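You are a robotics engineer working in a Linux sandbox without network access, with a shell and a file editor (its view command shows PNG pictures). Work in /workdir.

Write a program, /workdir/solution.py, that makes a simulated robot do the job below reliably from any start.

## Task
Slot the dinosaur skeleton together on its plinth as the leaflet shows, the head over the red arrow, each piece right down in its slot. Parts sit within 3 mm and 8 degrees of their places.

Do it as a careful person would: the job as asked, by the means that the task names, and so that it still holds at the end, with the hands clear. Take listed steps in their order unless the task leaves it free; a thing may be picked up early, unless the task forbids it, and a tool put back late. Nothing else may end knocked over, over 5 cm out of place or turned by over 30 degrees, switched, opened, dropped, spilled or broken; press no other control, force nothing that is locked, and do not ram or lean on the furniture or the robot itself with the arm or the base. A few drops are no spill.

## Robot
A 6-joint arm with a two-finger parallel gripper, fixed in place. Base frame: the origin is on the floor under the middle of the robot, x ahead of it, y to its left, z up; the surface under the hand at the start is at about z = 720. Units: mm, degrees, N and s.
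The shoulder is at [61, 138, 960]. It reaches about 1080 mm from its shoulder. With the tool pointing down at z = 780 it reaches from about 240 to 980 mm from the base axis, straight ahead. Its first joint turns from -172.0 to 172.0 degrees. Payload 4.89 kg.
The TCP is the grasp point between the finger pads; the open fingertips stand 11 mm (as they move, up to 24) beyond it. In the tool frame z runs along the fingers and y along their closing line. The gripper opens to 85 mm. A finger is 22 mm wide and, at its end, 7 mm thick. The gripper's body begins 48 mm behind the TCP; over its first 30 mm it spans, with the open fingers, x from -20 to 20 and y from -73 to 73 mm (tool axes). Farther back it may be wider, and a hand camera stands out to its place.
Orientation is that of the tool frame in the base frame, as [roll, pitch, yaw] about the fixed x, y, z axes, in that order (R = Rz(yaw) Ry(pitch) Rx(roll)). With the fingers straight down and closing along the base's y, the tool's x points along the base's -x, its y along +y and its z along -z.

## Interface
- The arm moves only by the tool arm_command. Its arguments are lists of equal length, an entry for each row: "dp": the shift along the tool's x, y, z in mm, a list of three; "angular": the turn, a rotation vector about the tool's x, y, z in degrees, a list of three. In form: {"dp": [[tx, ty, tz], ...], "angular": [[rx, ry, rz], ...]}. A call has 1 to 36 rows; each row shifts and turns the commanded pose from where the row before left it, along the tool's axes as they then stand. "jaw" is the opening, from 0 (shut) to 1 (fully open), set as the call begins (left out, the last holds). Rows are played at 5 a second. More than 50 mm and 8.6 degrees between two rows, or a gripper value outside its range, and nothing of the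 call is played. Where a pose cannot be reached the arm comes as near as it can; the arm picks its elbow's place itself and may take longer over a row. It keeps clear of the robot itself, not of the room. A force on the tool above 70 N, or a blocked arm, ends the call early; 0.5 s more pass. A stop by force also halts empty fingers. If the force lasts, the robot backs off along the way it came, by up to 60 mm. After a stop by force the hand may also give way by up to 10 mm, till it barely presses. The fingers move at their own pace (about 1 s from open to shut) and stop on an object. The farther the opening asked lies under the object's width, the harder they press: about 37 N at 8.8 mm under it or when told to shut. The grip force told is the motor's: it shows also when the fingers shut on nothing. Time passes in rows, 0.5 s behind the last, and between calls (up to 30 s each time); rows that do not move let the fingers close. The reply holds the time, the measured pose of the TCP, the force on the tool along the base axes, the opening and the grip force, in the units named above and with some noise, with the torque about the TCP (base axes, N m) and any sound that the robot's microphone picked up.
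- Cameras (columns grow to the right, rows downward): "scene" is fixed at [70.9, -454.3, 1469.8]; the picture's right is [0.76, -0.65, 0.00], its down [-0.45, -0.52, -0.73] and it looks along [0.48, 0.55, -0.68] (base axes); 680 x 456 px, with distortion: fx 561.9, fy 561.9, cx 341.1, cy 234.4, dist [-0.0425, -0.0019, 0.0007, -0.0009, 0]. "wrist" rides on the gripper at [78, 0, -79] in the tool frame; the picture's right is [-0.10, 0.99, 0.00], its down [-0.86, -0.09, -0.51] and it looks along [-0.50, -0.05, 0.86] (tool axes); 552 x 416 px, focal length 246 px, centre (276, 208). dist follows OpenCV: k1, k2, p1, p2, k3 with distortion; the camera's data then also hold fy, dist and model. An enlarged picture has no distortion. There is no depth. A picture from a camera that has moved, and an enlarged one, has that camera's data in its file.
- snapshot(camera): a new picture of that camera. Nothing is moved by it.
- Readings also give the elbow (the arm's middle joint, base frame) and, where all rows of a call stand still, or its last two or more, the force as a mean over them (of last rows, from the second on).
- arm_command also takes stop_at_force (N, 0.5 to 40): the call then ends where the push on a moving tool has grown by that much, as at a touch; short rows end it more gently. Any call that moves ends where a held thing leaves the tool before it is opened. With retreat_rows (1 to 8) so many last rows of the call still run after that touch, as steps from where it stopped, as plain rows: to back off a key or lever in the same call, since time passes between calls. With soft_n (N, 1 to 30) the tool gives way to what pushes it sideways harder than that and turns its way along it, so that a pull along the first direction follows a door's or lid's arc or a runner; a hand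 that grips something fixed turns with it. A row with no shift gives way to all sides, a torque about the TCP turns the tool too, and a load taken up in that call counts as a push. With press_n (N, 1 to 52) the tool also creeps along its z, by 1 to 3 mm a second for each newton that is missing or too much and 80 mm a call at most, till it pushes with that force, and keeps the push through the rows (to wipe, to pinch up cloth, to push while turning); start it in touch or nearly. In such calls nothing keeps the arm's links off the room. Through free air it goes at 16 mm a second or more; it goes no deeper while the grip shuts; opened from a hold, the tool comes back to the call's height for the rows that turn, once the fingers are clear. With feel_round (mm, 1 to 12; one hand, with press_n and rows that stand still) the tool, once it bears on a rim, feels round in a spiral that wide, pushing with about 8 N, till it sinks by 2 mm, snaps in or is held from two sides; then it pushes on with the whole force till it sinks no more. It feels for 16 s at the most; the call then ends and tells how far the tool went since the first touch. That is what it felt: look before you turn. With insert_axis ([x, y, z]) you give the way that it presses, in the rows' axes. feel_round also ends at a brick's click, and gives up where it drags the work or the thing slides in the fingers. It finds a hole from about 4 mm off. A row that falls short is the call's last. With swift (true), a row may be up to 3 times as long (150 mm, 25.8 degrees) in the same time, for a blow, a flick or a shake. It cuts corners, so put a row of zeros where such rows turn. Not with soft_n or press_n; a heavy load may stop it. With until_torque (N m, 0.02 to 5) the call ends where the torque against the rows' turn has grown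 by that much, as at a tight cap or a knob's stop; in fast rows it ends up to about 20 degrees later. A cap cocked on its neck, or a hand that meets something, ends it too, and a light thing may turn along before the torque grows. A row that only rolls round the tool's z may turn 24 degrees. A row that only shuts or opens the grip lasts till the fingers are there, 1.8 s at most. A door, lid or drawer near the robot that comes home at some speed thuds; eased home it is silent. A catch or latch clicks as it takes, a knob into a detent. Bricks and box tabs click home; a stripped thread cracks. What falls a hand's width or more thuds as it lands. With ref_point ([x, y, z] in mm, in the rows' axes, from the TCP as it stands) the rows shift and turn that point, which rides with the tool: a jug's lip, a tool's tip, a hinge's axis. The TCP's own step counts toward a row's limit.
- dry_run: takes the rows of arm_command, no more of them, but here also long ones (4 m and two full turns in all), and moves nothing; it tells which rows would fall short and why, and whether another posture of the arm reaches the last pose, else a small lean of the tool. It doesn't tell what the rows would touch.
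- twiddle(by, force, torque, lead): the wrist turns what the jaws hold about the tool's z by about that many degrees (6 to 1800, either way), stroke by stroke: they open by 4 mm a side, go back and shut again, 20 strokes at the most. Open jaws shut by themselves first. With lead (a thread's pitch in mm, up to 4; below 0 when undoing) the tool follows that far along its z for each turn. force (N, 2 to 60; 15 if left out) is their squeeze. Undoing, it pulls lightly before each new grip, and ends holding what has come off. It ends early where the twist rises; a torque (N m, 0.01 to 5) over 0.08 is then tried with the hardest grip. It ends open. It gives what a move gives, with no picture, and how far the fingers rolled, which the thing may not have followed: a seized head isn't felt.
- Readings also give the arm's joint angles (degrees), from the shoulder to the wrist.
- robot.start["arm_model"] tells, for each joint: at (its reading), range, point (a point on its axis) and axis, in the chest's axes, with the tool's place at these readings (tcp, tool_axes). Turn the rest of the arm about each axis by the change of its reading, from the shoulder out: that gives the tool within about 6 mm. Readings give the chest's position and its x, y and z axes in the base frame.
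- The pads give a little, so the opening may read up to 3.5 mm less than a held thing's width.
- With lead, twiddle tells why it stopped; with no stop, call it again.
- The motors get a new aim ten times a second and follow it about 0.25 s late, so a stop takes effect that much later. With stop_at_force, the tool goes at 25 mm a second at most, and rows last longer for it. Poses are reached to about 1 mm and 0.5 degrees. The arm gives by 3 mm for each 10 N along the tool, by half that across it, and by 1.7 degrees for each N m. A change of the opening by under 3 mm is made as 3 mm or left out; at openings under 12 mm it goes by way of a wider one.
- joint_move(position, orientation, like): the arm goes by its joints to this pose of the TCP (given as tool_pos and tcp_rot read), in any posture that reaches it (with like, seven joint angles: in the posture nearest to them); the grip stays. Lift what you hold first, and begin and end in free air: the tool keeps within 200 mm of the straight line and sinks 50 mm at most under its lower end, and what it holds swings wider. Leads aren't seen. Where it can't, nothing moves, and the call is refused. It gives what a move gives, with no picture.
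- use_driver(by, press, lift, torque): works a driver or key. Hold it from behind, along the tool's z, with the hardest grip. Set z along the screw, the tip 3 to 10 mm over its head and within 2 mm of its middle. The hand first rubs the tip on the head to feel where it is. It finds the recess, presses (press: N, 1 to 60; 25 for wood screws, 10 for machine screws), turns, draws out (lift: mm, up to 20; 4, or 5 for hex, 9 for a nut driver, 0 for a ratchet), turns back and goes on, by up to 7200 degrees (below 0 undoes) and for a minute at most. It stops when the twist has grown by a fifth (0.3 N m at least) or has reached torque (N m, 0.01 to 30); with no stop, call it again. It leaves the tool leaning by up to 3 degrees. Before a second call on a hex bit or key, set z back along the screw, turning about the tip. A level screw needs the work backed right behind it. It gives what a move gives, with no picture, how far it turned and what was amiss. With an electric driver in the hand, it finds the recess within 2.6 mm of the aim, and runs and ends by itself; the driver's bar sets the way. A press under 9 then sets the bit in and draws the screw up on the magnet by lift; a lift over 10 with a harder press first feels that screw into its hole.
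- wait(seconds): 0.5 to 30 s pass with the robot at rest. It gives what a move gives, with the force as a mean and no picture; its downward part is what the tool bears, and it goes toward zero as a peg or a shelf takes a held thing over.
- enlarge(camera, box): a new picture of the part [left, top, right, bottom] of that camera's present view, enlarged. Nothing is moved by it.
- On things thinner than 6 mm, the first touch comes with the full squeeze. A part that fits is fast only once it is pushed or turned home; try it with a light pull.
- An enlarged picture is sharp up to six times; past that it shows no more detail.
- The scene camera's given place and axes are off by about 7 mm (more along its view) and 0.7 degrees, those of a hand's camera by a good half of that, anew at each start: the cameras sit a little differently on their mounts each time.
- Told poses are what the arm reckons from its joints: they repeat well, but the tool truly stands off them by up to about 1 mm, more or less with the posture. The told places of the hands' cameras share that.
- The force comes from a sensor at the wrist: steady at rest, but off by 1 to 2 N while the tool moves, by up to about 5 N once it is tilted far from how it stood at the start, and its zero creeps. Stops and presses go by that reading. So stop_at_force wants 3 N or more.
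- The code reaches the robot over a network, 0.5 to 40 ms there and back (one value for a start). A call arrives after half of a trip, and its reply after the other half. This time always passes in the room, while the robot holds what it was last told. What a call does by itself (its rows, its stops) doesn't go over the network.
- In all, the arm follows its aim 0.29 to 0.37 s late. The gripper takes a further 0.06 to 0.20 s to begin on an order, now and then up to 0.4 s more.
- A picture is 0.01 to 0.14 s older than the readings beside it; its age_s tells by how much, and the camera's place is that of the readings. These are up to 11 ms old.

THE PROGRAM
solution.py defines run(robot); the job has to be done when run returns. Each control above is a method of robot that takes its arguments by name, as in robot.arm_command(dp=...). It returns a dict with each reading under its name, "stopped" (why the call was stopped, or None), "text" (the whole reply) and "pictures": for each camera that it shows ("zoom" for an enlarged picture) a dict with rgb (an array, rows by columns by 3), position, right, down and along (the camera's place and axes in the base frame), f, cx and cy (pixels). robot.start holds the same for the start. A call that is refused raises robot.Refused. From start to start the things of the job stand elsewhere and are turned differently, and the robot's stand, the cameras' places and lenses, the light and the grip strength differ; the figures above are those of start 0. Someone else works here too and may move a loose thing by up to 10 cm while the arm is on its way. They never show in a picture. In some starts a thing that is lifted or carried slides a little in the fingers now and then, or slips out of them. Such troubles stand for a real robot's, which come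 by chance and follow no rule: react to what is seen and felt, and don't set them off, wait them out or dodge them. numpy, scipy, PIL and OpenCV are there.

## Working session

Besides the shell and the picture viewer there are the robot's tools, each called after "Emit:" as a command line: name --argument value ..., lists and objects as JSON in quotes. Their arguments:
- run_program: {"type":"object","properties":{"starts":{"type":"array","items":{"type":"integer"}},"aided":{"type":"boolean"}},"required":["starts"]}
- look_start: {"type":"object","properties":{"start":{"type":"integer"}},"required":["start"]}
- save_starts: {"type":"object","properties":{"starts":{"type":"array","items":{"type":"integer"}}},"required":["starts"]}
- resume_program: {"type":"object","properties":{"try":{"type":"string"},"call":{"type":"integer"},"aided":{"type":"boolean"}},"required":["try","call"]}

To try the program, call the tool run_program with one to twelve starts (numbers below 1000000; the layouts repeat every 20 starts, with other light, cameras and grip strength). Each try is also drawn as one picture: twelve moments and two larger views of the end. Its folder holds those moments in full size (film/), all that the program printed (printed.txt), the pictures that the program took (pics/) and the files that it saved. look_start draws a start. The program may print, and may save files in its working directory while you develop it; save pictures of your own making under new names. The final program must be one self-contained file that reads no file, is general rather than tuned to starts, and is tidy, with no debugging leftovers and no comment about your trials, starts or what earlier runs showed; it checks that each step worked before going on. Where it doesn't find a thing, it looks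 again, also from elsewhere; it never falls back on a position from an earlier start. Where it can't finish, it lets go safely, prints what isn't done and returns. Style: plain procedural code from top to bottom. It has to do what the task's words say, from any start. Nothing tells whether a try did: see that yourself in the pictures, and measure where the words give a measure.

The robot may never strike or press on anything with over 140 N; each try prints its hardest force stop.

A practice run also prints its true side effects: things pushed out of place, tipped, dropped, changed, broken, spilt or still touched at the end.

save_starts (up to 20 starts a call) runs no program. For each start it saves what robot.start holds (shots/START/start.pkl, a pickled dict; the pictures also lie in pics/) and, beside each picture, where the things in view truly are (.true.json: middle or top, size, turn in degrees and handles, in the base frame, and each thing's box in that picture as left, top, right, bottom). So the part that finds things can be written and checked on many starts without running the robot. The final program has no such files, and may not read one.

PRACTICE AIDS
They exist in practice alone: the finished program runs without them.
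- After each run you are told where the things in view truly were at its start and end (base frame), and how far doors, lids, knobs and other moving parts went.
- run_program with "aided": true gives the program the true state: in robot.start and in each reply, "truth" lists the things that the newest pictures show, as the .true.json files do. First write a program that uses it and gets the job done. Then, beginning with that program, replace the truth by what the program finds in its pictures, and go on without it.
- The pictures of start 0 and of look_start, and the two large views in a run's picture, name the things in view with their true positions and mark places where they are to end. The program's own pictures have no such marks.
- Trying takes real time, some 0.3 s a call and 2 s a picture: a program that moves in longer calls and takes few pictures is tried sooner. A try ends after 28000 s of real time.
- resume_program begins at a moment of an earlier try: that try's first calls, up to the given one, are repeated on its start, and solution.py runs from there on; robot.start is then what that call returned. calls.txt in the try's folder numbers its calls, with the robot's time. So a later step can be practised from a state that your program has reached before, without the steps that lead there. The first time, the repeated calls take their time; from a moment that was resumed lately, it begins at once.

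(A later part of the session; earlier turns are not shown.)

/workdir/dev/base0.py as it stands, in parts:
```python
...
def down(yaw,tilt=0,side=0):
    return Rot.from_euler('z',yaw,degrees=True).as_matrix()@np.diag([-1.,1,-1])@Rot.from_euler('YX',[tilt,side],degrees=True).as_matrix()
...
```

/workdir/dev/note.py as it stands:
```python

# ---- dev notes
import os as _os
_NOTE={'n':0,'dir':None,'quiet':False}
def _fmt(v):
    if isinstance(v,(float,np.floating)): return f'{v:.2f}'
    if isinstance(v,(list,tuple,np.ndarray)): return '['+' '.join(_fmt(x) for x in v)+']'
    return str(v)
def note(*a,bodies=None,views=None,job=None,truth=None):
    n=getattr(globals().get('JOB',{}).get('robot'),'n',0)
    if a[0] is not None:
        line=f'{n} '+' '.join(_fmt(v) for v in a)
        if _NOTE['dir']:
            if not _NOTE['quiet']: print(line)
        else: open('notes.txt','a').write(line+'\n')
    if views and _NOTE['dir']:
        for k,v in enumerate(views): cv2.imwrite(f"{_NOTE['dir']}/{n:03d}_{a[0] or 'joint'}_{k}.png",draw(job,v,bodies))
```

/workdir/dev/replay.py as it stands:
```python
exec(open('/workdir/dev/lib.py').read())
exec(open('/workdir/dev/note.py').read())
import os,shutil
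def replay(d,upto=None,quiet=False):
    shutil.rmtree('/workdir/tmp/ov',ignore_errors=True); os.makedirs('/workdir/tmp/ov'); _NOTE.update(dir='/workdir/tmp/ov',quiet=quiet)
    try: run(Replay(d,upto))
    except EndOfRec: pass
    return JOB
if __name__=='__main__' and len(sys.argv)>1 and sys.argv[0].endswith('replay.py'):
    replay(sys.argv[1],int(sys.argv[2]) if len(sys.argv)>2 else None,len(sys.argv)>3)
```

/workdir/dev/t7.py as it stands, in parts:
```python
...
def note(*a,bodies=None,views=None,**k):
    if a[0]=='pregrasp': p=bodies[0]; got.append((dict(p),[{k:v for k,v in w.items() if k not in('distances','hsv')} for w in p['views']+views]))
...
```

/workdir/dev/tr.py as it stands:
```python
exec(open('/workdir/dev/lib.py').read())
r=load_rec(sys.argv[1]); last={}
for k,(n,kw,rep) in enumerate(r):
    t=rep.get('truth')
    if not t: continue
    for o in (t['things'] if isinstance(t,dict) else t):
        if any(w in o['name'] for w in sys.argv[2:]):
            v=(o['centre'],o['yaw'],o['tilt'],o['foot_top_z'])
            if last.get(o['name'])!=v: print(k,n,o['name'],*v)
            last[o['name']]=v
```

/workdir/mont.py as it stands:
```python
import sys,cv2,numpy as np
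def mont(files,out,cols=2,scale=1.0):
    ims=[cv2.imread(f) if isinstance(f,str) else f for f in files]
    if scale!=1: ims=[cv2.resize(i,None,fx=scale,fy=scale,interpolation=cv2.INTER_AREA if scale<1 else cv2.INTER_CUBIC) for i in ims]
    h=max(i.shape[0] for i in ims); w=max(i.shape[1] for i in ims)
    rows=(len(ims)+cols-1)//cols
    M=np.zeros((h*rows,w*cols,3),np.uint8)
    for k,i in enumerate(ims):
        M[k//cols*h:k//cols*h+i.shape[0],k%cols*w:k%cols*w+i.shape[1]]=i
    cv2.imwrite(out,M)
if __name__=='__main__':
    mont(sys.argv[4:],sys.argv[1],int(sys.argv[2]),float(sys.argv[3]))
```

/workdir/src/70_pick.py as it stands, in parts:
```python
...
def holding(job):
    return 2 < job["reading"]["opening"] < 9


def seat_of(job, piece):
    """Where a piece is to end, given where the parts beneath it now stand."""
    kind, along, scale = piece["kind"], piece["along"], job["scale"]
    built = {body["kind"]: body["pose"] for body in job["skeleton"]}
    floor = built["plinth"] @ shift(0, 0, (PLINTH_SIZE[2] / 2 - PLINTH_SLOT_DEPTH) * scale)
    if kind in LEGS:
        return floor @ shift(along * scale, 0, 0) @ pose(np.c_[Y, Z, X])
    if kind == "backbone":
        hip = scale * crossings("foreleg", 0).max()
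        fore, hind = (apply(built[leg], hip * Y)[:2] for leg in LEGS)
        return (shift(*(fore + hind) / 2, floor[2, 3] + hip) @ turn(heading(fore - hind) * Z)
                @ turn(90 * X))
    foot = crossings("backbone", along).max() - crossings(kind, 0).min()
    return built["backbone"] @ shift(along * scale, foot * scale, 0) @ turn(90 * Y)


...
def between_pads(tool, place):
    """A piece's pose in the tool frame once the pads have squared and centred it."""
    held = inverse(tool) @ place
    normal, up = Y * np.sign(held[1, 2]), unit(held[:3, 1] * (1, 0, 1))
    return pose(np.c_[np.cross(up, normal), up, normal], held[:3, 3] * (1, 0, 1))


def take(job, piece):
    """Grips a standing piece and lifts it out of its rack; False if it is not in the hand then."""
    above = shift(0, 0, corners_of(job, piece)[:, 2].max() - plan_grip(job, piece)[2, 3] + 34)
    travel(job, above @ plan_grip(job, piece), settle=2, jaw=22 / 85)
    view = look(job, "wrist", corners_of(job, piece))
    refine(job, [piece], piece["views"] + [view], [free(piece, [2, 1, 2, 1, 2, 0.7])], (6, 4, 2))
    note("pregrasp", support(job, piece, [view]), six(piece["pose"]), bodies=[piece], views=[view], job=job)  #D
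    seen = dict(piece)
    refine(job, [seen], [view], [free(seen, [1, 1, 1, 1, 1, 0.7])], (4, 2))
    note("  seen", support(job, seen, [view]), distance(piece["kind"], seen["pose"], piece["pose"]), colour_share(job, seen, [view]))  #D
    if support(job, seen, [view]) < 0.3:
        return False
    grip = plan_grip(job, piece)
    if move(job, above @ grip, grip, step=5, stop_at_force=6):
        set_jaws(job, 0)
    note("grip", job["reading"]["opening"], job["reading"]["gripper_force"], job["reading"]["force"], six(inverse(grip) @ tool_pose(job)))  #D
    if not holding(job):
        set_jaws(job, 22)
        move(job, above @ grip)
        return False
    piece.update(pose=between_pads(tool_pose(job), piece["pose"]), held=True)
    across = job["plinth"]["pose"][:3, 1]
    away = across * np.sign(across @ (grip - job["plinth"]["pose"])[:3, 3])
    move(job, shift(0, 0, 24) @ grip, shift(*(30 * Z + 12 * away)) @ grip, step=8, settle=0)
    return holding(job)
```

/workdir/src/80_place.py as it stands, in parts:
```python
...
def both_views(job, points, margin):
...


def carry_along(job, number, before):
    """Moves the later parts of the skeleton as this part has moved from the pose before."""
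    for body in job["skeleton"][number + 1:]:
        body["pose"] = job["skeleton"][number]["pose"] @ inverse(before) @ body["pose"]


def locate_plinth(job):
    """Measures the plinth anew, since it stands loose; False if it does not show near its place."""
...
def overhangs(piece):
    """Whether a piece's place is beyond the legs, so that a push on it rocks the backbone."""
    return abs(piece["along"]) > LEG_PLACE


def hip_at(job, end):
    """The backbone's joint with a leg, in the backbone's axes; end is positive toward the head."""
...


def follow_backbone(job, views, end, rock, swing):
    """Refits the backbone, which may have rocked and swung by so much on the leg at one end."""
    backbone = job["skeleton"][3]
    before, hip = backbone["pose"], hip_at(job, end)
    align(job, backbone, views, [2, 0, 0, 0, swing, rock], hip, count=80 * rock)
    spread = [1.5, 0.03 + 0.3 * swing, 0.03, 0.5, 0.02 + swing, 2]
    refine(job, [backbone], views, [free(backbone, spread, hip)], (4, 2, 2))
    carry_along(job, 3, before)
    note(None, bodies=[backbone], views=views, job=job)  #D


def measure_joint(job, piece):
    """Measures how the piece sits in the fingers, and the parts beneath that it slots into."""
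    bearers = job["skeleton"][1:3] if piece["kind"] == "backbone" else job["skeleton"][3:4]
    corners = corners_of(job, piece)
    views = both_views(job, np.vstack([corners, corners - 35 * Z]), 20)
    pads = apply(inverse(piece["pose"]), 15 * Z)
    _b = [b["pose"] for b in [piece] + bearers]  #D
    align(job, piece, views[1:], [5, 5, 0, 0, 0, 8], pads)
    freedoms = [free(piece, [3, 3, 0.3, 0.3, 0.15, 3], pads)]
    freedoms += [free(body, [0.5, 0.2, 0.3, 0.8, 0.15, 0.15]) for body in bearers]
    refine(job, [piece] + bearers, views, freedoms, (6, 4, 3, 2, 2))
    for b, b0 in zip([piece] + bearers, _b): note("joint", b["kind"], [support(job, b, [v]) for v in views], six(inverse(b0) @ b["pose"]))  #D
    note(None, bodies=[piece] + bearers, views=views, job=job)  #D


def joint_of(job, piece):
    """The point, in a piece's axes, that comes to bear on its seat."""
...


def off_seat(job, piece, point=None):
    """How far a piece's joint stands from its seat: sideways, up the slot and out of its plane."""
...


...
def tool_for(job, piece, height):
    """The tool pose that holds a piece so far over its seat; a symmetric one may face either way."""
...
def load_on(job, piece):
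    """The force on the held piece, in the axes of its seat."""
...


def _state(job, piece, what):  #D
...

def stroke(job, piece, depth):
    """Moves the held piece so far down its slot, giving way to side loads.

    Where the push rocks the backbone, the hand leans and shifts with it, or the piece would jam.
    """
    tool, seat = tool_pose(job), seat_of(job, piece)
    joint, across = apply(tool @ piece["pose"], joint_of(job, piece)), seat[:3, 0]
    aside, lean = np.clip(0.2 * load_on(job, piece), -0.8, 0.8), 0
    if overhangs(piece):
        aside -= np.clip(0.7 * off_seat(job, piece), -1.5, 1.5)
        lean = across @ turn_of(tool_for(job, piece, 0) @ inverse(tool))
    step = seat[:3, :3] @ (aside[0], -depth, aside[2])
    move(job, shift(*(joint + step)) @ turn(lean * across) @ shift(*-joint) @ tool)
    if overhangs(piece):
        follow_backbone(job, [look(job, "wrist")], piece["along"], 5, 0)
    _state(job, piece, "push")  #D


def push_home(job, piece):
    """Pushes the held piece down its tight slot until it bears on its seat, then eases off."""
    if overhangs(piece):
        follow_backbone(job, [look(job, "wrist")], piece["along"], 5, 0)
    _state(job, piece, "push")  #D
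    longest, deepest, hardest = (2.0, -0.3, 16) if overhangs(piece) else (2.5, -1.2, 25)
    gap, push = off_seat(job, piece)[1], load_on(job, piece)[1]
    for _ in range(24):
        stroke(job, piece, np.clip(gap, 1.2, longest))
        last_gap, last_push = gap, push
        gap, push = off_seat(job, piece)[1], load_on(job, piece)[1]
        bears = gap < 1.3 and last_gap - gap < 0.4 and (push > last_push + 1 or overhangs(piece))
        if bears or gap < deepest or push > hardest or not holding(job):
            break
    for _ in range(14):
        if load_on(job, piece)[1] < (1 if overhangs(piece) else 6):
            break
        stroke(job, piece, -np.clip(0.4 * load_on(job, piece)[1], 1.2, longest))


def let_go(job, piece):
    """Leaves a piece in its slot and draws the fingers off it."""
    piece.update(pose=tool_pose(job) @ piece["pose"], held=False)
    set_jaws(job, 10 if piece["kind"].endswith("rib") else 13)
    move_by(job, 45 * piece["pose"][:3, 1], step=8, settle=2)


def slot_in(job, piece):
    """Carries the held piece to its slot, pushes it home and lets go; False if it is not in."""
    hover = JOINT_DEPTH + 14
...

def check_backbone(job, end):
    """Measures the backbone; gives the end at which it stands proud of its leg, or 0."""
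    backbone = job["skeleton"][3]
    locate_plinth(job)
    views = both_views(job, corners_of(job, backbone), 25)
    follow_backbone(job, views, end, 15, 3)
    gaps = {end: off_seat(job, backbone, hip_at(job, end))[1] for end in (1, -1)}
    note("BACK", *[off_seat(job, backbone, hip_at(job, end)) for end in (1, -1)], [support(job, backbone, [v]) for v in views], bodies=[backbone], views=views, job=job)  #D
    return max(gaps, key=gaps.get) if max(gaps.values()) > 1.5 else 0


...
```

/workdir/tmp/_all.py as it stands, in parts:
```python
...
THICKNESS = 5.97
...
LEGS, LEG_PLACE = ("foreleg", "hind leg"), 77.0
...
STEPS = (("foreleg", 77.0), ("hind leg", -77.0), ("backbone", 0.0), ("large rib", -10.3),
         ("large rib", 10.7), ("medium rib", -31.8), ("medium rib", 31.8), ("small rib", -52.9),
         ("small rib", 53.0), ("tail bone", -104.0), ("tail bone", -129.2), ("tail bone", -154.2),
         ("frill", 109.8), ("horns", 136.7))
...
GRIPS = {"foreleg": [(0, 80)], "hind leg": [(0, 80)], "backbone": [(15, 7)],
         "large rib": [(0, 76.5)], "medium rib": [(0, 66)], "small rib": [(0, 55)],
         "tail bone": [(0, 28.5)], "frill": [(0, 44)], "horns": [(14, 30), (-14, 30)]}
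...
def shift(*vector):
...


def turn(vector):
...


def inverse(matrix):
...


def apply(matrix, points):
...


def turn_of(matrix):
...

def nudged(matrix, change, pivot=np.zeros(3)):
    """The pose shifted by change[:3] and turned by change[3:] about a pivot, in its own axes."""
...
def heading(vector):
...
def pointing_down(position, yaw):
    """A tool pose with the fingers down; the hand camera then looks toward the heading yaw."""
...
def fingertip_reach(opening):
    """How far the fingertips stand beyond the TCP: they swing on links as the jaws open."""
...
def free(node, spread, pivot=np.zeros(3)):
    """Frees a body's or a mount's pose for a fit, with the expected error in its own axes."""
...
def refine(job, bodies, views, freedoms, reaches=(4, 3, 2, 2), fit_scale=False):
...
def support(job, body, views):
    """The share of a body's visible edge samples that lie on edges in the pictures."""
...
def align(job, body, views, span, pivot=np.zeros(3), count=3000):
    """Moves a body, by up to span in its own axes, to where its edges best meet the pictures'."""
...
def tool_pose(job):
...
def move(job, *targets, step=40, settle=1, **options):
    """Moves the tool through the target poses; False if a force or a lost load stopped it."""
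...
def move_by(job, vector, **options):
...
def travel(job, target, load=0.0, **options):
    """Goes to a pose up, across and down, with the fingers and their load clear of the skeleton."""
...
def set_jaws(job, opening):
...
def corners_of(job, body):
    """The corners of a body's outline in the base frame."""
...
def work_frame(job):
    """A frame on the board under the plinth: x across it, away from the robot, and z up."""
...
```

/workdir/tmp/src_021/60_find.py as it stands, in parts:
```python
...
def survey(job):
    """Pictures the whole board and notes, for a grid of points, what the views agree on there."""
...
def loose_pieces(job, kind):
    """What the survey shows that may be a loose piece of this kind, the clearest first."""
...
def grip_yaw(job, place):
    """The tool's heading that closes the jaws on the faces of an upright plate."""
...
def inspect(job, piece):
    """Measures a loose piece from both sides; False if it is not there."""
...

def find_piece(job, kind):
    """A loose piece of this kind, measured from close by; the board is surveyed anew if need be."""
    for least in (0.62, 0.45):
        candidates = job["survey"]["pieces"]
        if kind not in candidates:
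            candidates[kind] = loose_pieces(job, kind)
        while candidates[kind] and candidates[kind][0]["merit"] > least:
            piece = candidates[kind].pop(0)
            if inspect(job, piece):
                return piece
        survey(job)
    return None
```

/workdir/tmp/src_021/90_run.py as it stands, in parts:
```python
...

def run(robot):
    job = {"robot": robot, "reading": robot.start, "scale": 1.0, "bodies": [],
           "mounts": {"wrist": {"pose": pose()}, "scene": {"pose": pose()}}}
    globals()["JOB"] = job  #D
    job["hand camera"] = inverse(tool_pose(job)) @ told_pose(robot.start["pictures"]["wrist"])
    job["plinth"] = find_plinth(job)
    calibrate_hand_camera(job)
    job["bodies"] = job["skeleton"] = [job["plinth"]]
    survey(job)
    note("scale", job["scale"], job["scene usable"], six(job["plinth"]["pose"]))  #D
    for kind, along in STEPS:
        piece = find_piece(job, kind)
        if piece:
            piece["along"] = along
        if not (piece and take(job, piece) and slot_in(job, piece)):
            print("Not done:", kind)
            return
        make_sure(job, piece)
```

```bash
cd /workdir && cat runs/023*/notes.txt; ls runs/023*/pics | head -50 | tr '\n' ' '
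```

```text
2   enter [0.20 15.32 0.27] [-1.27 4.88 1.49] 0.24 
5   push [0.19 17.77 -0.11] [0.18 2.44 1.01] -2.02 
7   push [0.31 18.03 0.04] [-0.44 0.54 1.01] -2.00 
11 free [0.18 17.91 0.26] [-0.90 0.36 -1.24] 0.94 rock -1.17 [-3.06 2.42 -0.37] [0.20 -0.30 0.40] [0.02 0.01 0.02] 12.90 
14 free [0.05 17.89 0.13] [-0.81 0.31 -1.28] 0.93 rock -1.16 [-2.98 2.41 -0.41] [0.10 -0.20 0.50] [0.01 -0.01 0.02] 12.90 
18 above [-0.23 18.45 -0.15] [-0.61 0.27 -1.05] 0.82 rock -1.19 [-3.03 2.44 -0.39] [0.30 -0.10 0.70] [0.01 0.01 0.03] 79.40 
21 touch [-0.56 18.74 -0.13] [-0.64 0.11 0.39] 0.83 rock -0.69 [-3.88 1.73 -0.37] [0.30 0.30 1.40] [0.06 0.06 0.04] 79.40 stopped in row 7: the force on the tool changed by
21 off [0.26 0.50 -1.56]
24 lever 18 [-0.88 15.92 4.50] [-10.18 0.47 0.29] 0.68 rock -4.21 [0.26 6.48 -0.31] [0.30 1.80 9.40] [0.24 0.06 0.03] 81.30 
27 lever 15 [-0.65 15.31 4.27] [-10.30 0.09 0.28] 0.69 rock -4.98 [4.23 7.25 -0.30] [-1.80 5.40 28.30] [0.44 0.03 0.04] 79.40 
30 lever 12 [-0.01 14.36 0.54] [-10.03 -0.33 -0.01] 0.78 rock -5.25 [8.79 7.23 -0.30] [-1.30 4.40 31.40] [0.39 0.04 0.03] 80.20 
33 lever 9 [0.38 14.28 -1.32] [-9.79 -0.65 0.15] 0.83 rock -6.09 [10.87 8.25 -0.37] [-1.50 3.10 32.20] [0.35 0.09 0.01] 80.20 
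36 lever 6 [0.14 14.58 -1.41] [-10.13 -0.59 0.20] 0.85 rock -7.60 [10.51 10.42 -0.47] [-1.10 1.80 30.90] [0.13 -0.01 0.02] 80.20 
39 lever 3 [-0.04 15.35 -1.57] [-10.51 -0.68 0.51] 0.88 rock -8.69 [10.23 12.05 -0.56] [-2.30 0.20 31.60] [0.13 -0.02 0.07] 80.20 
42 lever -0 [-0.13 15.05 -1.46] [-10.20 -0.72 0.30] 0.87 rock -8.94 [9.34 12.57 -0.66] [-3.00 -0.70 34.20] [0.09 0.02 0.02] 80.90 
45 lever -3 [0.14 14.83 -1.19] [-10.05 -0.62 0.32] 0.89 rock -8.54 [8.23 12.23 -0.74] [-3.20 -1.60 34.10] [0.02 0.08 0.00] 81.70 
48 end [0.88 17.89 -7.08] [-0.51 -1.88 1.20] 0.62 rock -5.29 [6.02 7.99 -0.72] [-0.30 -0.50 1.00] [0.04 -0.05 -0.02] 80.20 
569_zoom.json 569_zoom.png 572_wrist.json 572_wrist.png 574_wrist.json 574_wrist.png 576_wrist.json 576_wrist.png 579_zoom.json 579_zoom.png 580_zoom.json 580_zoom.png 582_zoom.json 582_zoom.png 583_zoom.json 583_zoom.png 587_zoom.json 587_zoom.png 588_zoom.json 588_zoom.png 590_zoom.json 590_zoom.png 591_zoom.json 591_zoom.png 593_zoom.json 593_zoom.png 594_zoom.json 594_zoom.png 596_zoom.json 596_zoom.png 597_zoom.json 597_zoom.png 599_zoom.json 599_zoom.png 600_zoom.json 600_zoom.png 602_zoom.json 602_zoom.png 603_zoom.json 603_zoom.png 605_zoom.json 605_zoom.png 606_zoom.json 606_zoom.png 608_zoom.json 608_zoom.png 609_zoom.json 609_zoom.png 611_zoom.json 611_zoom.png 
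```

```bash
cd /workdir && python3 mont.py tmp/m.png 3 0.8 runs/023_start5/pics/{588,591,594,600,612,615}_zoom.png; python3 dev/tr.py 023_start5 horn backbone leg | cut -c1-90
```

```text
0 start hind leg piece [608.0, -13.0, 785.0] 87.0 0 [730.0, 840.0]
0 start foreleg piece [599.0, -171.0, 785.0] 87.0 1 [730.0, 840.0]
0 start backbone [604.0, -87.0, 829.0] -93.0 0 [796.0, 863.0]
0 start horn piece [596.0, -232.0, 890.0] 87.0 0 [863.0, 918.0]
1 arm_command horn piece [597.0, -233.0, 878.0] 87.0 1 [850.0, 906.0]
2 arm_command hind leg piece [608.0, -12.0, 785.0] 87.0 1 [730.0, 840.0]
2 arm_command backbone [604.0, -87.0, 833.0] -93.0 3 [790.0, 876.0]
2 arm_command horn piece [597.0, -232.0, 863.0] 87.0 1 [835.0, 891.0]
4 arm_command horn piece [596.0, -233.0, 863.0] 87.0 1 [835.0, 891.0]
6 arm_command backbone [604.0, -86.0, 833.0] -93.0 3 [790.0, 876.0]
6 arm_command horn piece [596.0, -233.0, 863.0] 87.0 2 [836.0, 891.0]
8 arm_command hind leg piece [608.0, -11.0, 785.0] 87.0 2 [730.0, 840.0]
8 arm_command foreleg piece [599.0, -170.0, 785.0] 87.0 2 [730.0, 840.0]
8 arm_command backbone [604.0, -84.0, 831.0] -93.0 2 [793.0, 870.0]
8 arm_command horn piece [596.0, -231.0, 865.0] 87.0 1 [837.0, 892.0]
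19 arm_command hind leg piece [608.0, -11.0, 785.0] 87.0 3 [730.0, 840.0]
19 arm_command foreleg piece [599.0, -169.0, 785.0] 87.0 3 [730.0, 840.0]
19 arm_command backbone [604.0, -84.0, 830.0] -93.0 1 [794.0, 867.0]
19 arm_command horn piece [596.0, -230.0, 865.0] 87.0 1 [837.0, 893.0]
22 arm_command hind leg piece [608.0, -14.0, 785.0] 87.0 1 [730.0, 840.0]
22 arm_command foreleg piece [599.0, -175.0, 785.0] 87.0 4 [730.0, 840.0]
22 arm_command backbone [603.0, -95.0, 836.0] -93.0 5 [785.0, 888.0]
22 arm_command horn piece [596.0, -239.0, 857.0] 86.0 5 [829.0, 884.0]
25 arm_command foreleg piece [599.0, -177.0, 785.0] 87.0 6 [730.0, 839.0]
25 arm_command backbone [604.0, -99.0, 836.0] -93.0 6 [783.0, 889.0]
25 arm_command horn piece [596.0, -243.0, 855.0] 86.0 5 [828.0, 883.0]
28 arm_command backbone [604.0, -99.0, 836.0] -93.0 5 [783.0, 889.0]
28 arm_command horn piece [596.0, -243.0, 856.0] 86.0 5 [828.0, 883.0]
31 arm_command backbone [603.0, -99.0, 838.0] -93.0 6 [781.0, 894.0]
31 arm_command horn piece [597.0, -243.0, 855.0] 87.0 4 [827.0, 883.0]
34 arm_command hind leg piece [608.0, -15.0, 785.0] 87.0 1 [730.0, 840.0]
34 arm_command backbone [604.0, -99.0, 840.0] -93.0 8 [779.0, 900.0]
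34 arm_command horn piece [596.0, -243.0, 853.0] 86.0 3 [826.0, 881.0]
35 enlarge backbone [604.0, -99.0, 839.0] -93.0 8 [779.0, 900.0]
36 enlarge backbone [604.0, -99.0, 840.0] -93.0 8 [779.0, 901.0]
36 enlarge horn piece [596.0, -244.0, 853.0] 86.0 3 [826.0, 881.0]
37 arm_command backbone [604.0, -99.0, 841.0] -93.0 9 [777.0, 906.0]
37 arm_command horn piece [597.0, -243.0, 852.0] 86.0 1 [825.0, 880.0]
39 enlarge backbone [604.0, -99.0, 841.0] -93.0 9 [776.0, 906.0]
40 arm_command foreleg piece [600.0, -176.0, 785.0] 87.0 5 [730.0, 839.0]
40 arm_command backbone [604.0, -98.0, 842.0] -93.0 9 [776.0, 907.0]
43 arm_command foreleg piece [600.0, -176.0, 785.0] 87.0 4 [730.0, 839.0]
43 arm_command backbone [604.0, -97.0, 841.0] -93.0 9 [777.0, 906.0]
43 arm_command horn piece [597.0, -241.0, 853.0] 86.0 2 [825.0, 880.0]
45 enlarge backbone [604.0, -96.0, 841.0] -93.0 9 [777.0, 906.0]
46 arm_command hind leg piece [608.0, -11.0, 785.0] 87.0 3 [730.0, 840.0]
46 arm_command foreleg piece [600.0, -170.0, 785.0] 87.0 3 [730.0, 840.0]
46 arm_command backbone [604.0, -84.0, 830.0] -93.0 1 [795.0, 864.0]
46 arm_command horn piece [596.0, -233.0, 862.0] 88.0 6 [834.0, 890.0]
```

View /workdir/tmp/m.png

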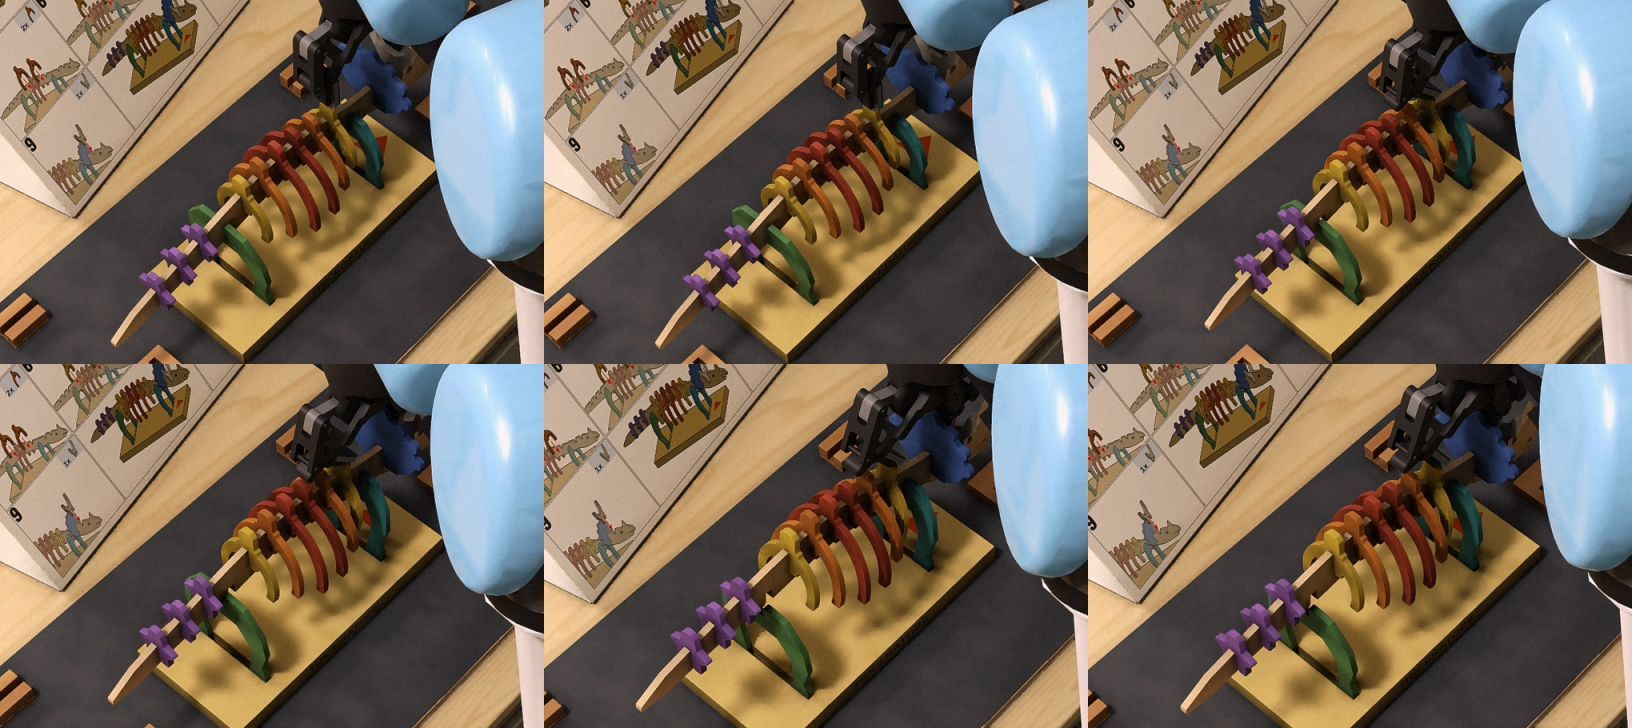

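```bash
cd /workdir && python3 dev/tr.py 022_start5 horn backbone foreleg | awk '$1>=523' | grep -v enlarge | sed 's/arm_command//; s/\.0//g; s/ piece//' | awk '{printf "%s%s", $0, (NR%3? " | ":"\n")}'; python3 dev/replay.py 022_start5 584 q; python3 mont.py tmp/m.png 3 1.0 tmp/ov/{525_joint_0,539_joint_0,563_joint_0,577_joint_0,583_BACK_0,583_BACK_1}.png
```

```text
523  horn [596, -232, 878] 87 1 [850, 906] | 524  backbone [604, -87, 834] -93 3 [789, 878] | 524  horn [597, -234, 864] 87 1 [836, 892]
526  foreleg [599, -171, 785] 87 0 [730, 839] | 526  backbone [604, -88, 835] -93 4 [787, 882] | 526  horn [596, -236, 863] 87 2 [835, 890]
528  foreleg [599, -171, 785] 87 0 [730, 840] | 528  backbone [604, -88, 836] -93 5 [785, 887] | 528  horn [597, -236, 861] 87 3 [833, 889]
530  backbone [604, -89, 838] -93 6 [783, 892] | 530  horn [596, -236, 858] 88 4 [831, 886] | 532  foreleg [599, -173, 785] 87 2 [730, 840]
532  backbone [603, -92, 840] -93 7 [780, 899] | 532  horn [596, -238, 856] 88 5 [828, 884] | 534  backbone [604, -93, 843] -93 10 [775, 912]
534  horn [596, -240, 853] 87 7 [825, 881] | 536  foreleg [599, -174, 785] 87 3 [730, 840] | 536  backbone [603, -95, 846] -93 12 [771, 920]
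536  horn [596, -242, 851] 87 10 [823, 879] | 538  backbone [604, -97, 848] -93 13 [768, 928] | 538  horn [595, -244, 849] 87 10 [821, 877]
540  foreleg [599, -174, 785] 87 4 [730, 840] | 540  backbone [603, -97, 849] -93 14 [767, 930] | 540  horn [596, -245, 847] 87 13 [820, 875]
542  foreleg [599, -175, 785] 87 4 [730, 839] | 542  backbone [603, -99, 850] -93 15 [765, 935] | 542  horn [595, -246, 845] 87 13 [818, 873]
544  foreleg [599, -175, 785] 87 5 [730, 839] | 544  backbone [603, -100, 851] -93 15 [764, 937] | 544  horn [595, -247, 843] 87 14 [815, 870]
546  foreleg [599, -176, 785] 87 6 [730, 839] | 546  backbone [603, -101, 852] -93 16 [763, 940] | 546  horn [595, -247, 840] 87 14 [813, 868]
548  backbone [603, -101, 852] -93 16 [762, 943] | 548  horn [595, -248, 839] 87 15 [811, 867] | 550  backbone [603, -102, 853] -93 17 [761, 945]
550  horn [596, -248, 838] 87 16 [810, 866] | 552  backbone [603, -102, 854] -93 17 [760, 947] | 552  horn [596, -249, 837] 87 16 [809, 865]
554  backbone [604, -101, 853] -94 16 [762, 943] | 554  horn [595, -247, 833] 87 17 [805, 862] | 556  backbone [604, -102, 853] -94 17 [761, 945]
556  horn [595, -248, 831] 87 18 [803, 860] | 558  backbone [603, -102, 853] -93 17 [760, 946] | 558  horn [596, -247, 829] 87 18 [801, 858]
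560  backbone [603, -102, 853] -93 17 [761, 946] | 560  horn [596, -247, 829] 87 17 [800, 857] | 562  backbone [604, -103, 854] -94 18 [759, 949]
562  horn [595, -247, 828] 87 18 [799, 857] | 564  backbone [604, -103, 854] -94 17 [760, 948] | 564  horn [595, -248, 828] 87 18 [800, 857]
566  backbone [604, -102, 853] -94 17 [761, 946] | 566  horn [595, -247, 829] 87 18 [800, 857] | 568  backbone [603, -102, 852] -94 16 [762, 942]
568  horn [595, -247, 830] 87 18 [801, 858] | 570  foreleg [599, -176, 785] 87 6 [730, 840] | 570  backbone [603, -101, 850] -93 14 [766, 933]
570  horn [596, -247, 832] 87 17 [803, 861] | 572  backbone [604, -100, 848] -94 13 [769, 927] | 572  horn [595, -247, 833] 87 15 [804, 862]
576  backbone [604, -100, 848] -94 13 [769, 926] | 576  horn [595, -247, 834] 87 14 [805, 863] | 578  foreleg [599, -174, 785] 87 4 [730, 840]
578  backbone [605, -96, 844] -94 10 [776, 911] | 578  horn [595, -243, 837] 85 12 [808, 867] | 579  foreleg [599, -175, 785] 87 4 [730, 840]
579  backbone [605, -97, 844] -95 10 [776, 911] | 579  horn [594, -243, 838] 84 12 [809, 866] | 586  foreleg [599, -174, 785] 87 2 [730, 840]
586  backbone [603, -92, 837] -93 5 [786, 887] | 586  horn [596, -239, 843] 85 8 [815, 872] | 587  backbone [604, -92, 837] -93 5 [786, 887]
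587  horn [596, -239, 843] 85 8 [814, 872] | 588  backbone [603, -92, 836] -93 5 [786, 887] | 588  horn [596, -239, 843] 85 8 [815, 871]
597  backbone [603, -93, 836] -93 5 [786, 887] | 597  horn [596, -240, 843] 85 8 [815, 871] | 616  backbone [603, -93, 837] -93 5 [786, 887]
617  backbone [604, -92, 836] -93 5 [786, 887] | 617  horn [596, -239, 843] 85 8 [815, 871] | 618  backbone [603, -93, 836] -93 5 [786, 887]
618  horn [596, -240, 843] 85 8 [815, 871] | 
```

View /workdir/tmp/m.png

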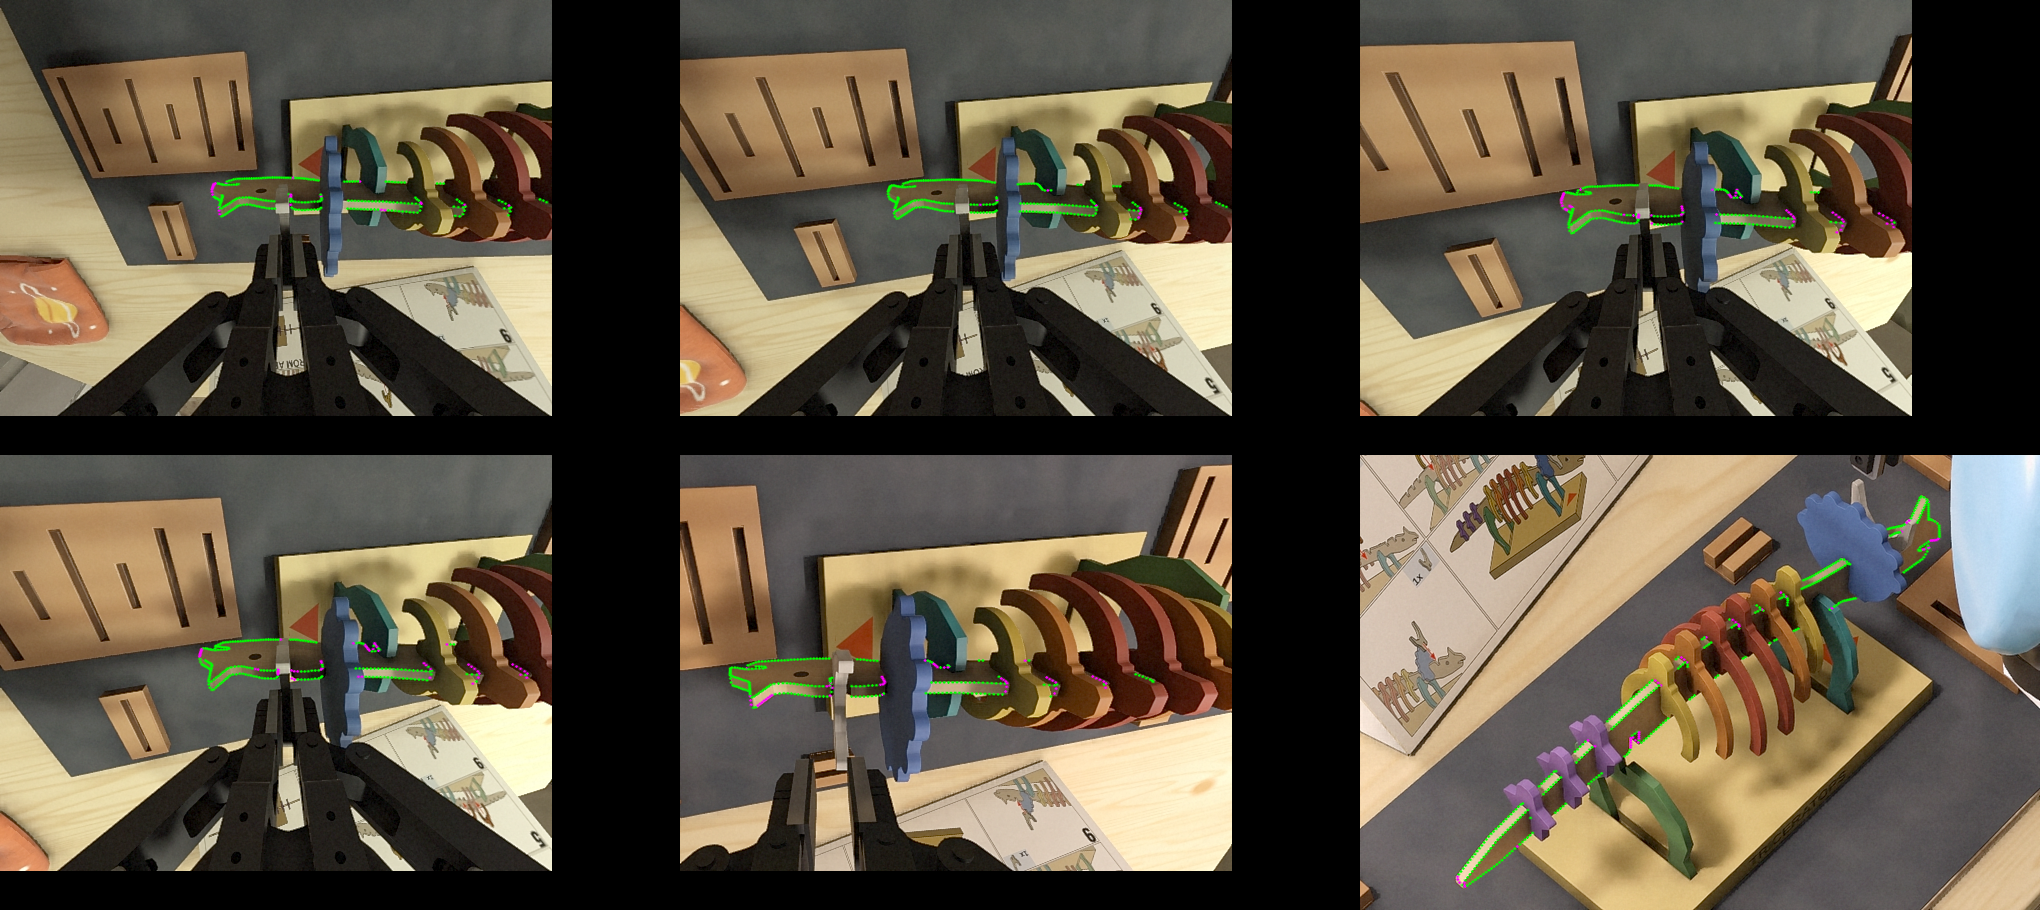

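```bash
cd /workdir && python3 - <<'E'
p='/workdir/src/80_place.py'; s=open(p).read()
def sub(start,end,new):
    global s
    a=s.index(start); b=s.index(end,a) if end else len(s)
    s=s[:a]+new+s[b:]
sub('def follow_backbone','def measure_joint','''def rocked_seat(job, end, limit):
    """The backbone's seat, rocked on the leg at one end as it is now, but by no more than limit."""
    backbone = job["skeleton"][3]
    seat = seat_of(job, backbone)
    rock = np.clip(turn_of(inverse(seat) @ backbone["pose"])[2], -limit, limit)
    return nudged(seat, np.array([0, 0, 0, 0, 0, rock]), hip_at(job, end))


def follow_backbone(job, end, rock=4):
    """Refits the backbone, which may have rocked by so many degrees on the leg at one end."""
    backbone = job["skeleton"][3]
    before, hip = backbone["pose"], hip_at(job, end)
    views = both_views(job, corners_of(job, backbone), 10 + 2 * rock)
    align(job, backbone, views, rock * np.array([0.6, 0.2, 0, 0, 0.2, 1]), hip, count=200 * rock)
    refine(job, [backbone], views, [free(backbone, [2, 0.7, 0.2, 0.5, 0.5, 2], hip)], (4, 2, 2))
    carry_along(job, 3, before)
    note("    bb", off_seat(job, backbone, hip), off_seat(job, backbone, -hip), [support(job, backbone, [v]) for v in views], bodies=[backbone], views=views, job=job)  #D


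''')
sub('def stroke','def let_go','''def stroke(job, piece, depth):
    """Moves the held piece so far down its slot, giving way to side loads.

    Where the push rocks the backbone, the hand leans and shifts with it, or the piece would jam.
    """
    tool, seat = tool_pose(job), seat_of(job, piece)
    joint, across = apply(tool @ piece["pose"], joint_of(job, piece)), seat[:3, 0]
    aside, lean = np.clip(0.2 * load_on(job, piece), -0.8, 0.8), 0
    if overhangs(piece):
        swing = off_seat(job, job["skeleton"][3], piece["along"] * X)[2]
        aside += np.clip([0.5 * swing, 0, -0.7 * off_seat(job, piece)[2]], -1.5, 1.5)
        lean = across @ turn_of(tool_for(job, piece, 0) @ inverse(tool))
    step = seat[:3, :3] @ (aside[0], -depth, aside[2])
    move(job, shift(*(joint + step)) @ turn(lean * across) @ shift(*-joint) @ tool)
    if overhangs(piece):
        follow_backbone(job, piece["along"])
    _state(job, piece, "push")  #D


def push_home(job, piece):
    """Pushes the held piece down its tight slot in short strokes, until it bears on its seat."""
    if overhangs(piece):
        follow_backbone(job, piece["along"])
    _state(job, piece, "push")  #D
    longest, deepest, hardest = (2.0, -0.3, 17) if overhangs(piece) else (2.5, -1.2, 25)
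    gap, push = off_seat(job, piece)[1], load_on(job, piece)[1]
    for _ in range(36):
        stroke(job, piece, np.clip(gap, 1.2, longest))
        last_gap, last_push = gap, push
        gap, push = off_seat(job, piece)[1], load_on(job, piece)[1]
        bears = gap < 1.3 and last_gap - gap < 0.4 and (push > last_push + 1 or overhangs(piece))
        if bears or gap < deepest or push > hardest or not holding(job):
            return


def ease_off(job, piece):
    """Takes the push off a seated piece, and leads a rocked backbone back down into its legs."""
    if not overhangs(piece):
        move_by(job, ARM_GIVE * max(load_on(job, piece)[1] - 4, 0) * Z)
        return
    backbone, end = job["skeleton"][3], piece["along"]
    lifted_out = off_seat(job, backbone, hip_at(job, -end))[1] > 10
    for limit in (6, 6, 0) if lifted_out else (0,):
        before, backbone["pose"] = backbone["pose"], rocked_seat(job, end, limit)
        carry_along(job, 3, before)
        relief = shift(0, 0, ARM_GIVE * (load_on(job, piece)[1] - 1))
        move(job, relief @ backbone["pose"] @ inverse(before) @ tool_pose(job), step=1.5)
        follow_backbone(job, end)
        _state(job, piece, "ease")  #D


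''')
s=s.replace('''            push_home(job, piece)
            let_go''','''            push_home(job, piece)
            ease_off(job, piece)
            let_go''')
sub('def check_backbone',None,'''def close_on(job, grip, opening):
    """Goes down to a grip on the skeleton and shuts the jaws; False if they hold nothing then."""
    travel(job, grip @ shift(0, 0, -40), settle=2, jaw=opening / 85)
    job["idle force"] = np.array(job["reading"]["force"])
    if move(job, grip, step=3, stop_at_force=5):
        set_jaws(job, 0)
    note("  regrip", job["reading"]["opening"], job["reading"]["force"])  #D
    if not holding(job):
        set_jaws(job, opening)
        move(job, grip @ shift(0, 0, -45), step=8, settle=2)
    return holding(job)


def reseat_backbone(job, end):
    """Grips the backbone's top edge over one leg, brings it over its seat and pushes it down."""
    backbone = job["skeleton"][3]
    place, seat = backbone["pose"], seat_of(job, backbone)
    point = hip_at(job, end) + 16 * job["scale"] * Y
    reach = fingertip_reach(THICKNESS) * Z
    grip = pointing_down(apply(place, point) + reach, grip_yaw(job, place))
    if close_on(job, grip, 26):
        home = seat @ inverse(place) @ grip
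        move(job, shift(0, 0, (grip - home)[2, 3]) @ home, step=1.5)
        move(job, shift(0, 0, -5) @ home, step=1.2, stop_at_force=12)
        note("  reseat", (tool_pose(job) - home)[:3, 3], job["reading"]["force"], (job["reading"]["stopped"] or "")[:50])  #D
        move_by(job, ARM_GIVE * max(load_on(job, backbone)[1] - 2, 0) * Z)
        set_jaws(job, 20)
        travel(job, pointing_down(home[:3, 3] + 60 * Z, heading(work_frame(job)[:3, 0])), settle=2)


def settle_backbone(job, end):
    """Sees that the backbone is right down in both legs, with these upright; False if it is not."""
    backbone = job["skeleton"][3]
    for allowed in (1.2, 1.2, 1.5, 2.0, 2.5):
        locate_plinth(job)
        follow_backbone(job, end, 10)
        offsets = {end: off_seat(job, backbone, hip_at(job, end)) for end in (1, -1)}
        higher = max(offsets, key=lambda end: offsets[end][1])
        note("BACK", *offsets.values())  #D
        if abs(offsets[higher][0]) < allowed and offsets[higher][1] < allowed:
            return True
        reseat_backbone(job, higher)
    return False


def settle_piece(job, piece):
    """Sees that a placed piece is right down, and pushes again if not; False if it stays proud."""
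    if piece["kind"] == "backbone":
        return settle_backbone(job, 1)
    for allowed in (1.5, 1.5, 2.0, 2.5):
        if overhangs(piece) and not settle_backbone(job, piece["along"]):
            return False
        views, joint = both_views(job, corners_of(job, piece), 15), joint_of(job, piece)
        align(job, piece, views, [0, 6, 0, 3, 0, 0], joint, count=600)
        refine(job, [piece], views, [free(piece, [0.3, 2, 1, 1.5, 1.5, 1.5], joint)])
        note("CHECK", piece["kind"], off_seat(job, piece), support(job, piece, views), bodies=[piece], views=views, job=job)  #D
        if off_seat(job, piece)[1] < allowed:
            return True
        grip = seat_of(job, piece) @ shift(*off_seat(job, piece))
        grip = pointing_down(apply(grip, (*GRIPS[piece["kind"]][0], 0) * np.array(job["scale"])) + fingertip_reach(THICKNESS) * Z, grip_yaw(job, grip))
        if close_on(job, grip, free_opening(piece)):
            piece.update(pose=between_pads(tool_pose(job), piece["pose"]), held=True)
            push_home(job, piece)
            ease_off(job, piece)
            let_go(job, piece)
    return False
''')
s=s.replace('''def let_go(job, piece):''','''def free_opening(piece):
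    """How far the jaws can open round a piece that stands among its neighbours."""
    return 10 if piece["kind"].endswith("rib") else 13


def let_go(job, piece):''').replace('''set_jaws(job, 10 if piece["kind"].endswith("rib") else 13)''','set_jaws(job, free_opening(piece))')
s=s.replace('''    for body in job["skeleton"][number + 1:]:
        body["pose"] =''','''    for body in job["skeleton"][number + 1:]:
        if not body["held"]:
            body["pose"] =''')
open(p,'w').write(s)

p='/workdir/src/70_pick.py'; s=open(p).read()
s=s.replace('''        fore, hind = (apply(built[leg], hip * Y)[:2] for leg in LEGS)
        return (shift(*(fore + hind) / 2, floor[2, 3] + hip) @ turn(heading(fore - hind) * Z)
                @ turn(90 * X))
''','''        fore, hind = (apply(inverse(floor) @ built[leg], hip * Y) for leg in LEGS)
        along, across, _ = (fore + hind) / 2
        place = shift(0 if "backbone" in built else along, across, hip)
        return floor @ place @ turn(heading(fore - hind) * Z) @ turn(90 * X)
''')
s=s.replace('''    piece.update(pose=between_pads(tool_pose(job), piece["pose"]), held=True)
    across''','''    in_hand = between_pads(tool_pose(job), piece["pose"])
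    across''').replace('''step=8, settle=0)
    return holding(job)''','''step=8, settle=2)
    note("lift", job["reading"]["opening"], (tool_pose(job) - grip)[2, 3], (job["reading"]["stopped"] or "")[:60])  #D
    if holding(job):
        piece.update(pose=in_hand, held=True)
    return holding(job)''')
open(p,'w').write(s)

p='/workdir/src/60_find.py'; s=open(p).read()
sub('def find_piece',None,'''def find_piece(job, kind):
    """A loose piece of this kind, measured from close by; the board is surveyed anew if need be."""
    for attempt, least in enumerate((0.55, 0.45)):
        if attempt:
            survey(job)
        candidates = job["survey"]["pieces"]
        if kind not in candidates:
            candidates[kind] = loose_pieces(job, kind)
        while candidates[kind] and candidates[kind][0]["merit"] > least:
            piece = candidates[kind].pop(0)
            if inspect(job, piece):
                return piece
    return None
''')
open(p,'w').write(s)

p='/workdir/src/90_run.py'; s=open(p).read()
s=s.replace('''def run(robot):''','''def add_piece(job, kind, along):
    """Finds a piece of this kind and slots it in at its place; False if that cannot be done."""
    piece = None
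    for _ in range(6):
        if not (piece and inspect(job, piece)):
            piece = find_piece(job, kind)
        if not piece:
            return False
        piece["along"] = along
        if take(job, piece):
            if slot_in(job, piece):
                return settle_piece(job, piece)
            if holding(job):
                return False
            piece = None
    return False


def run(robot):''')
sub('    for kind, along in STEPS',None,'''    for kind, along in STEPS:
        if not add_piece(job, kind, along):
            print("Not done:", kind)
            return
    move_by(job, 80 * Z)
''')
open(p,'w').write(s)
E
dev/build.sh
```

```text
(no output)
```

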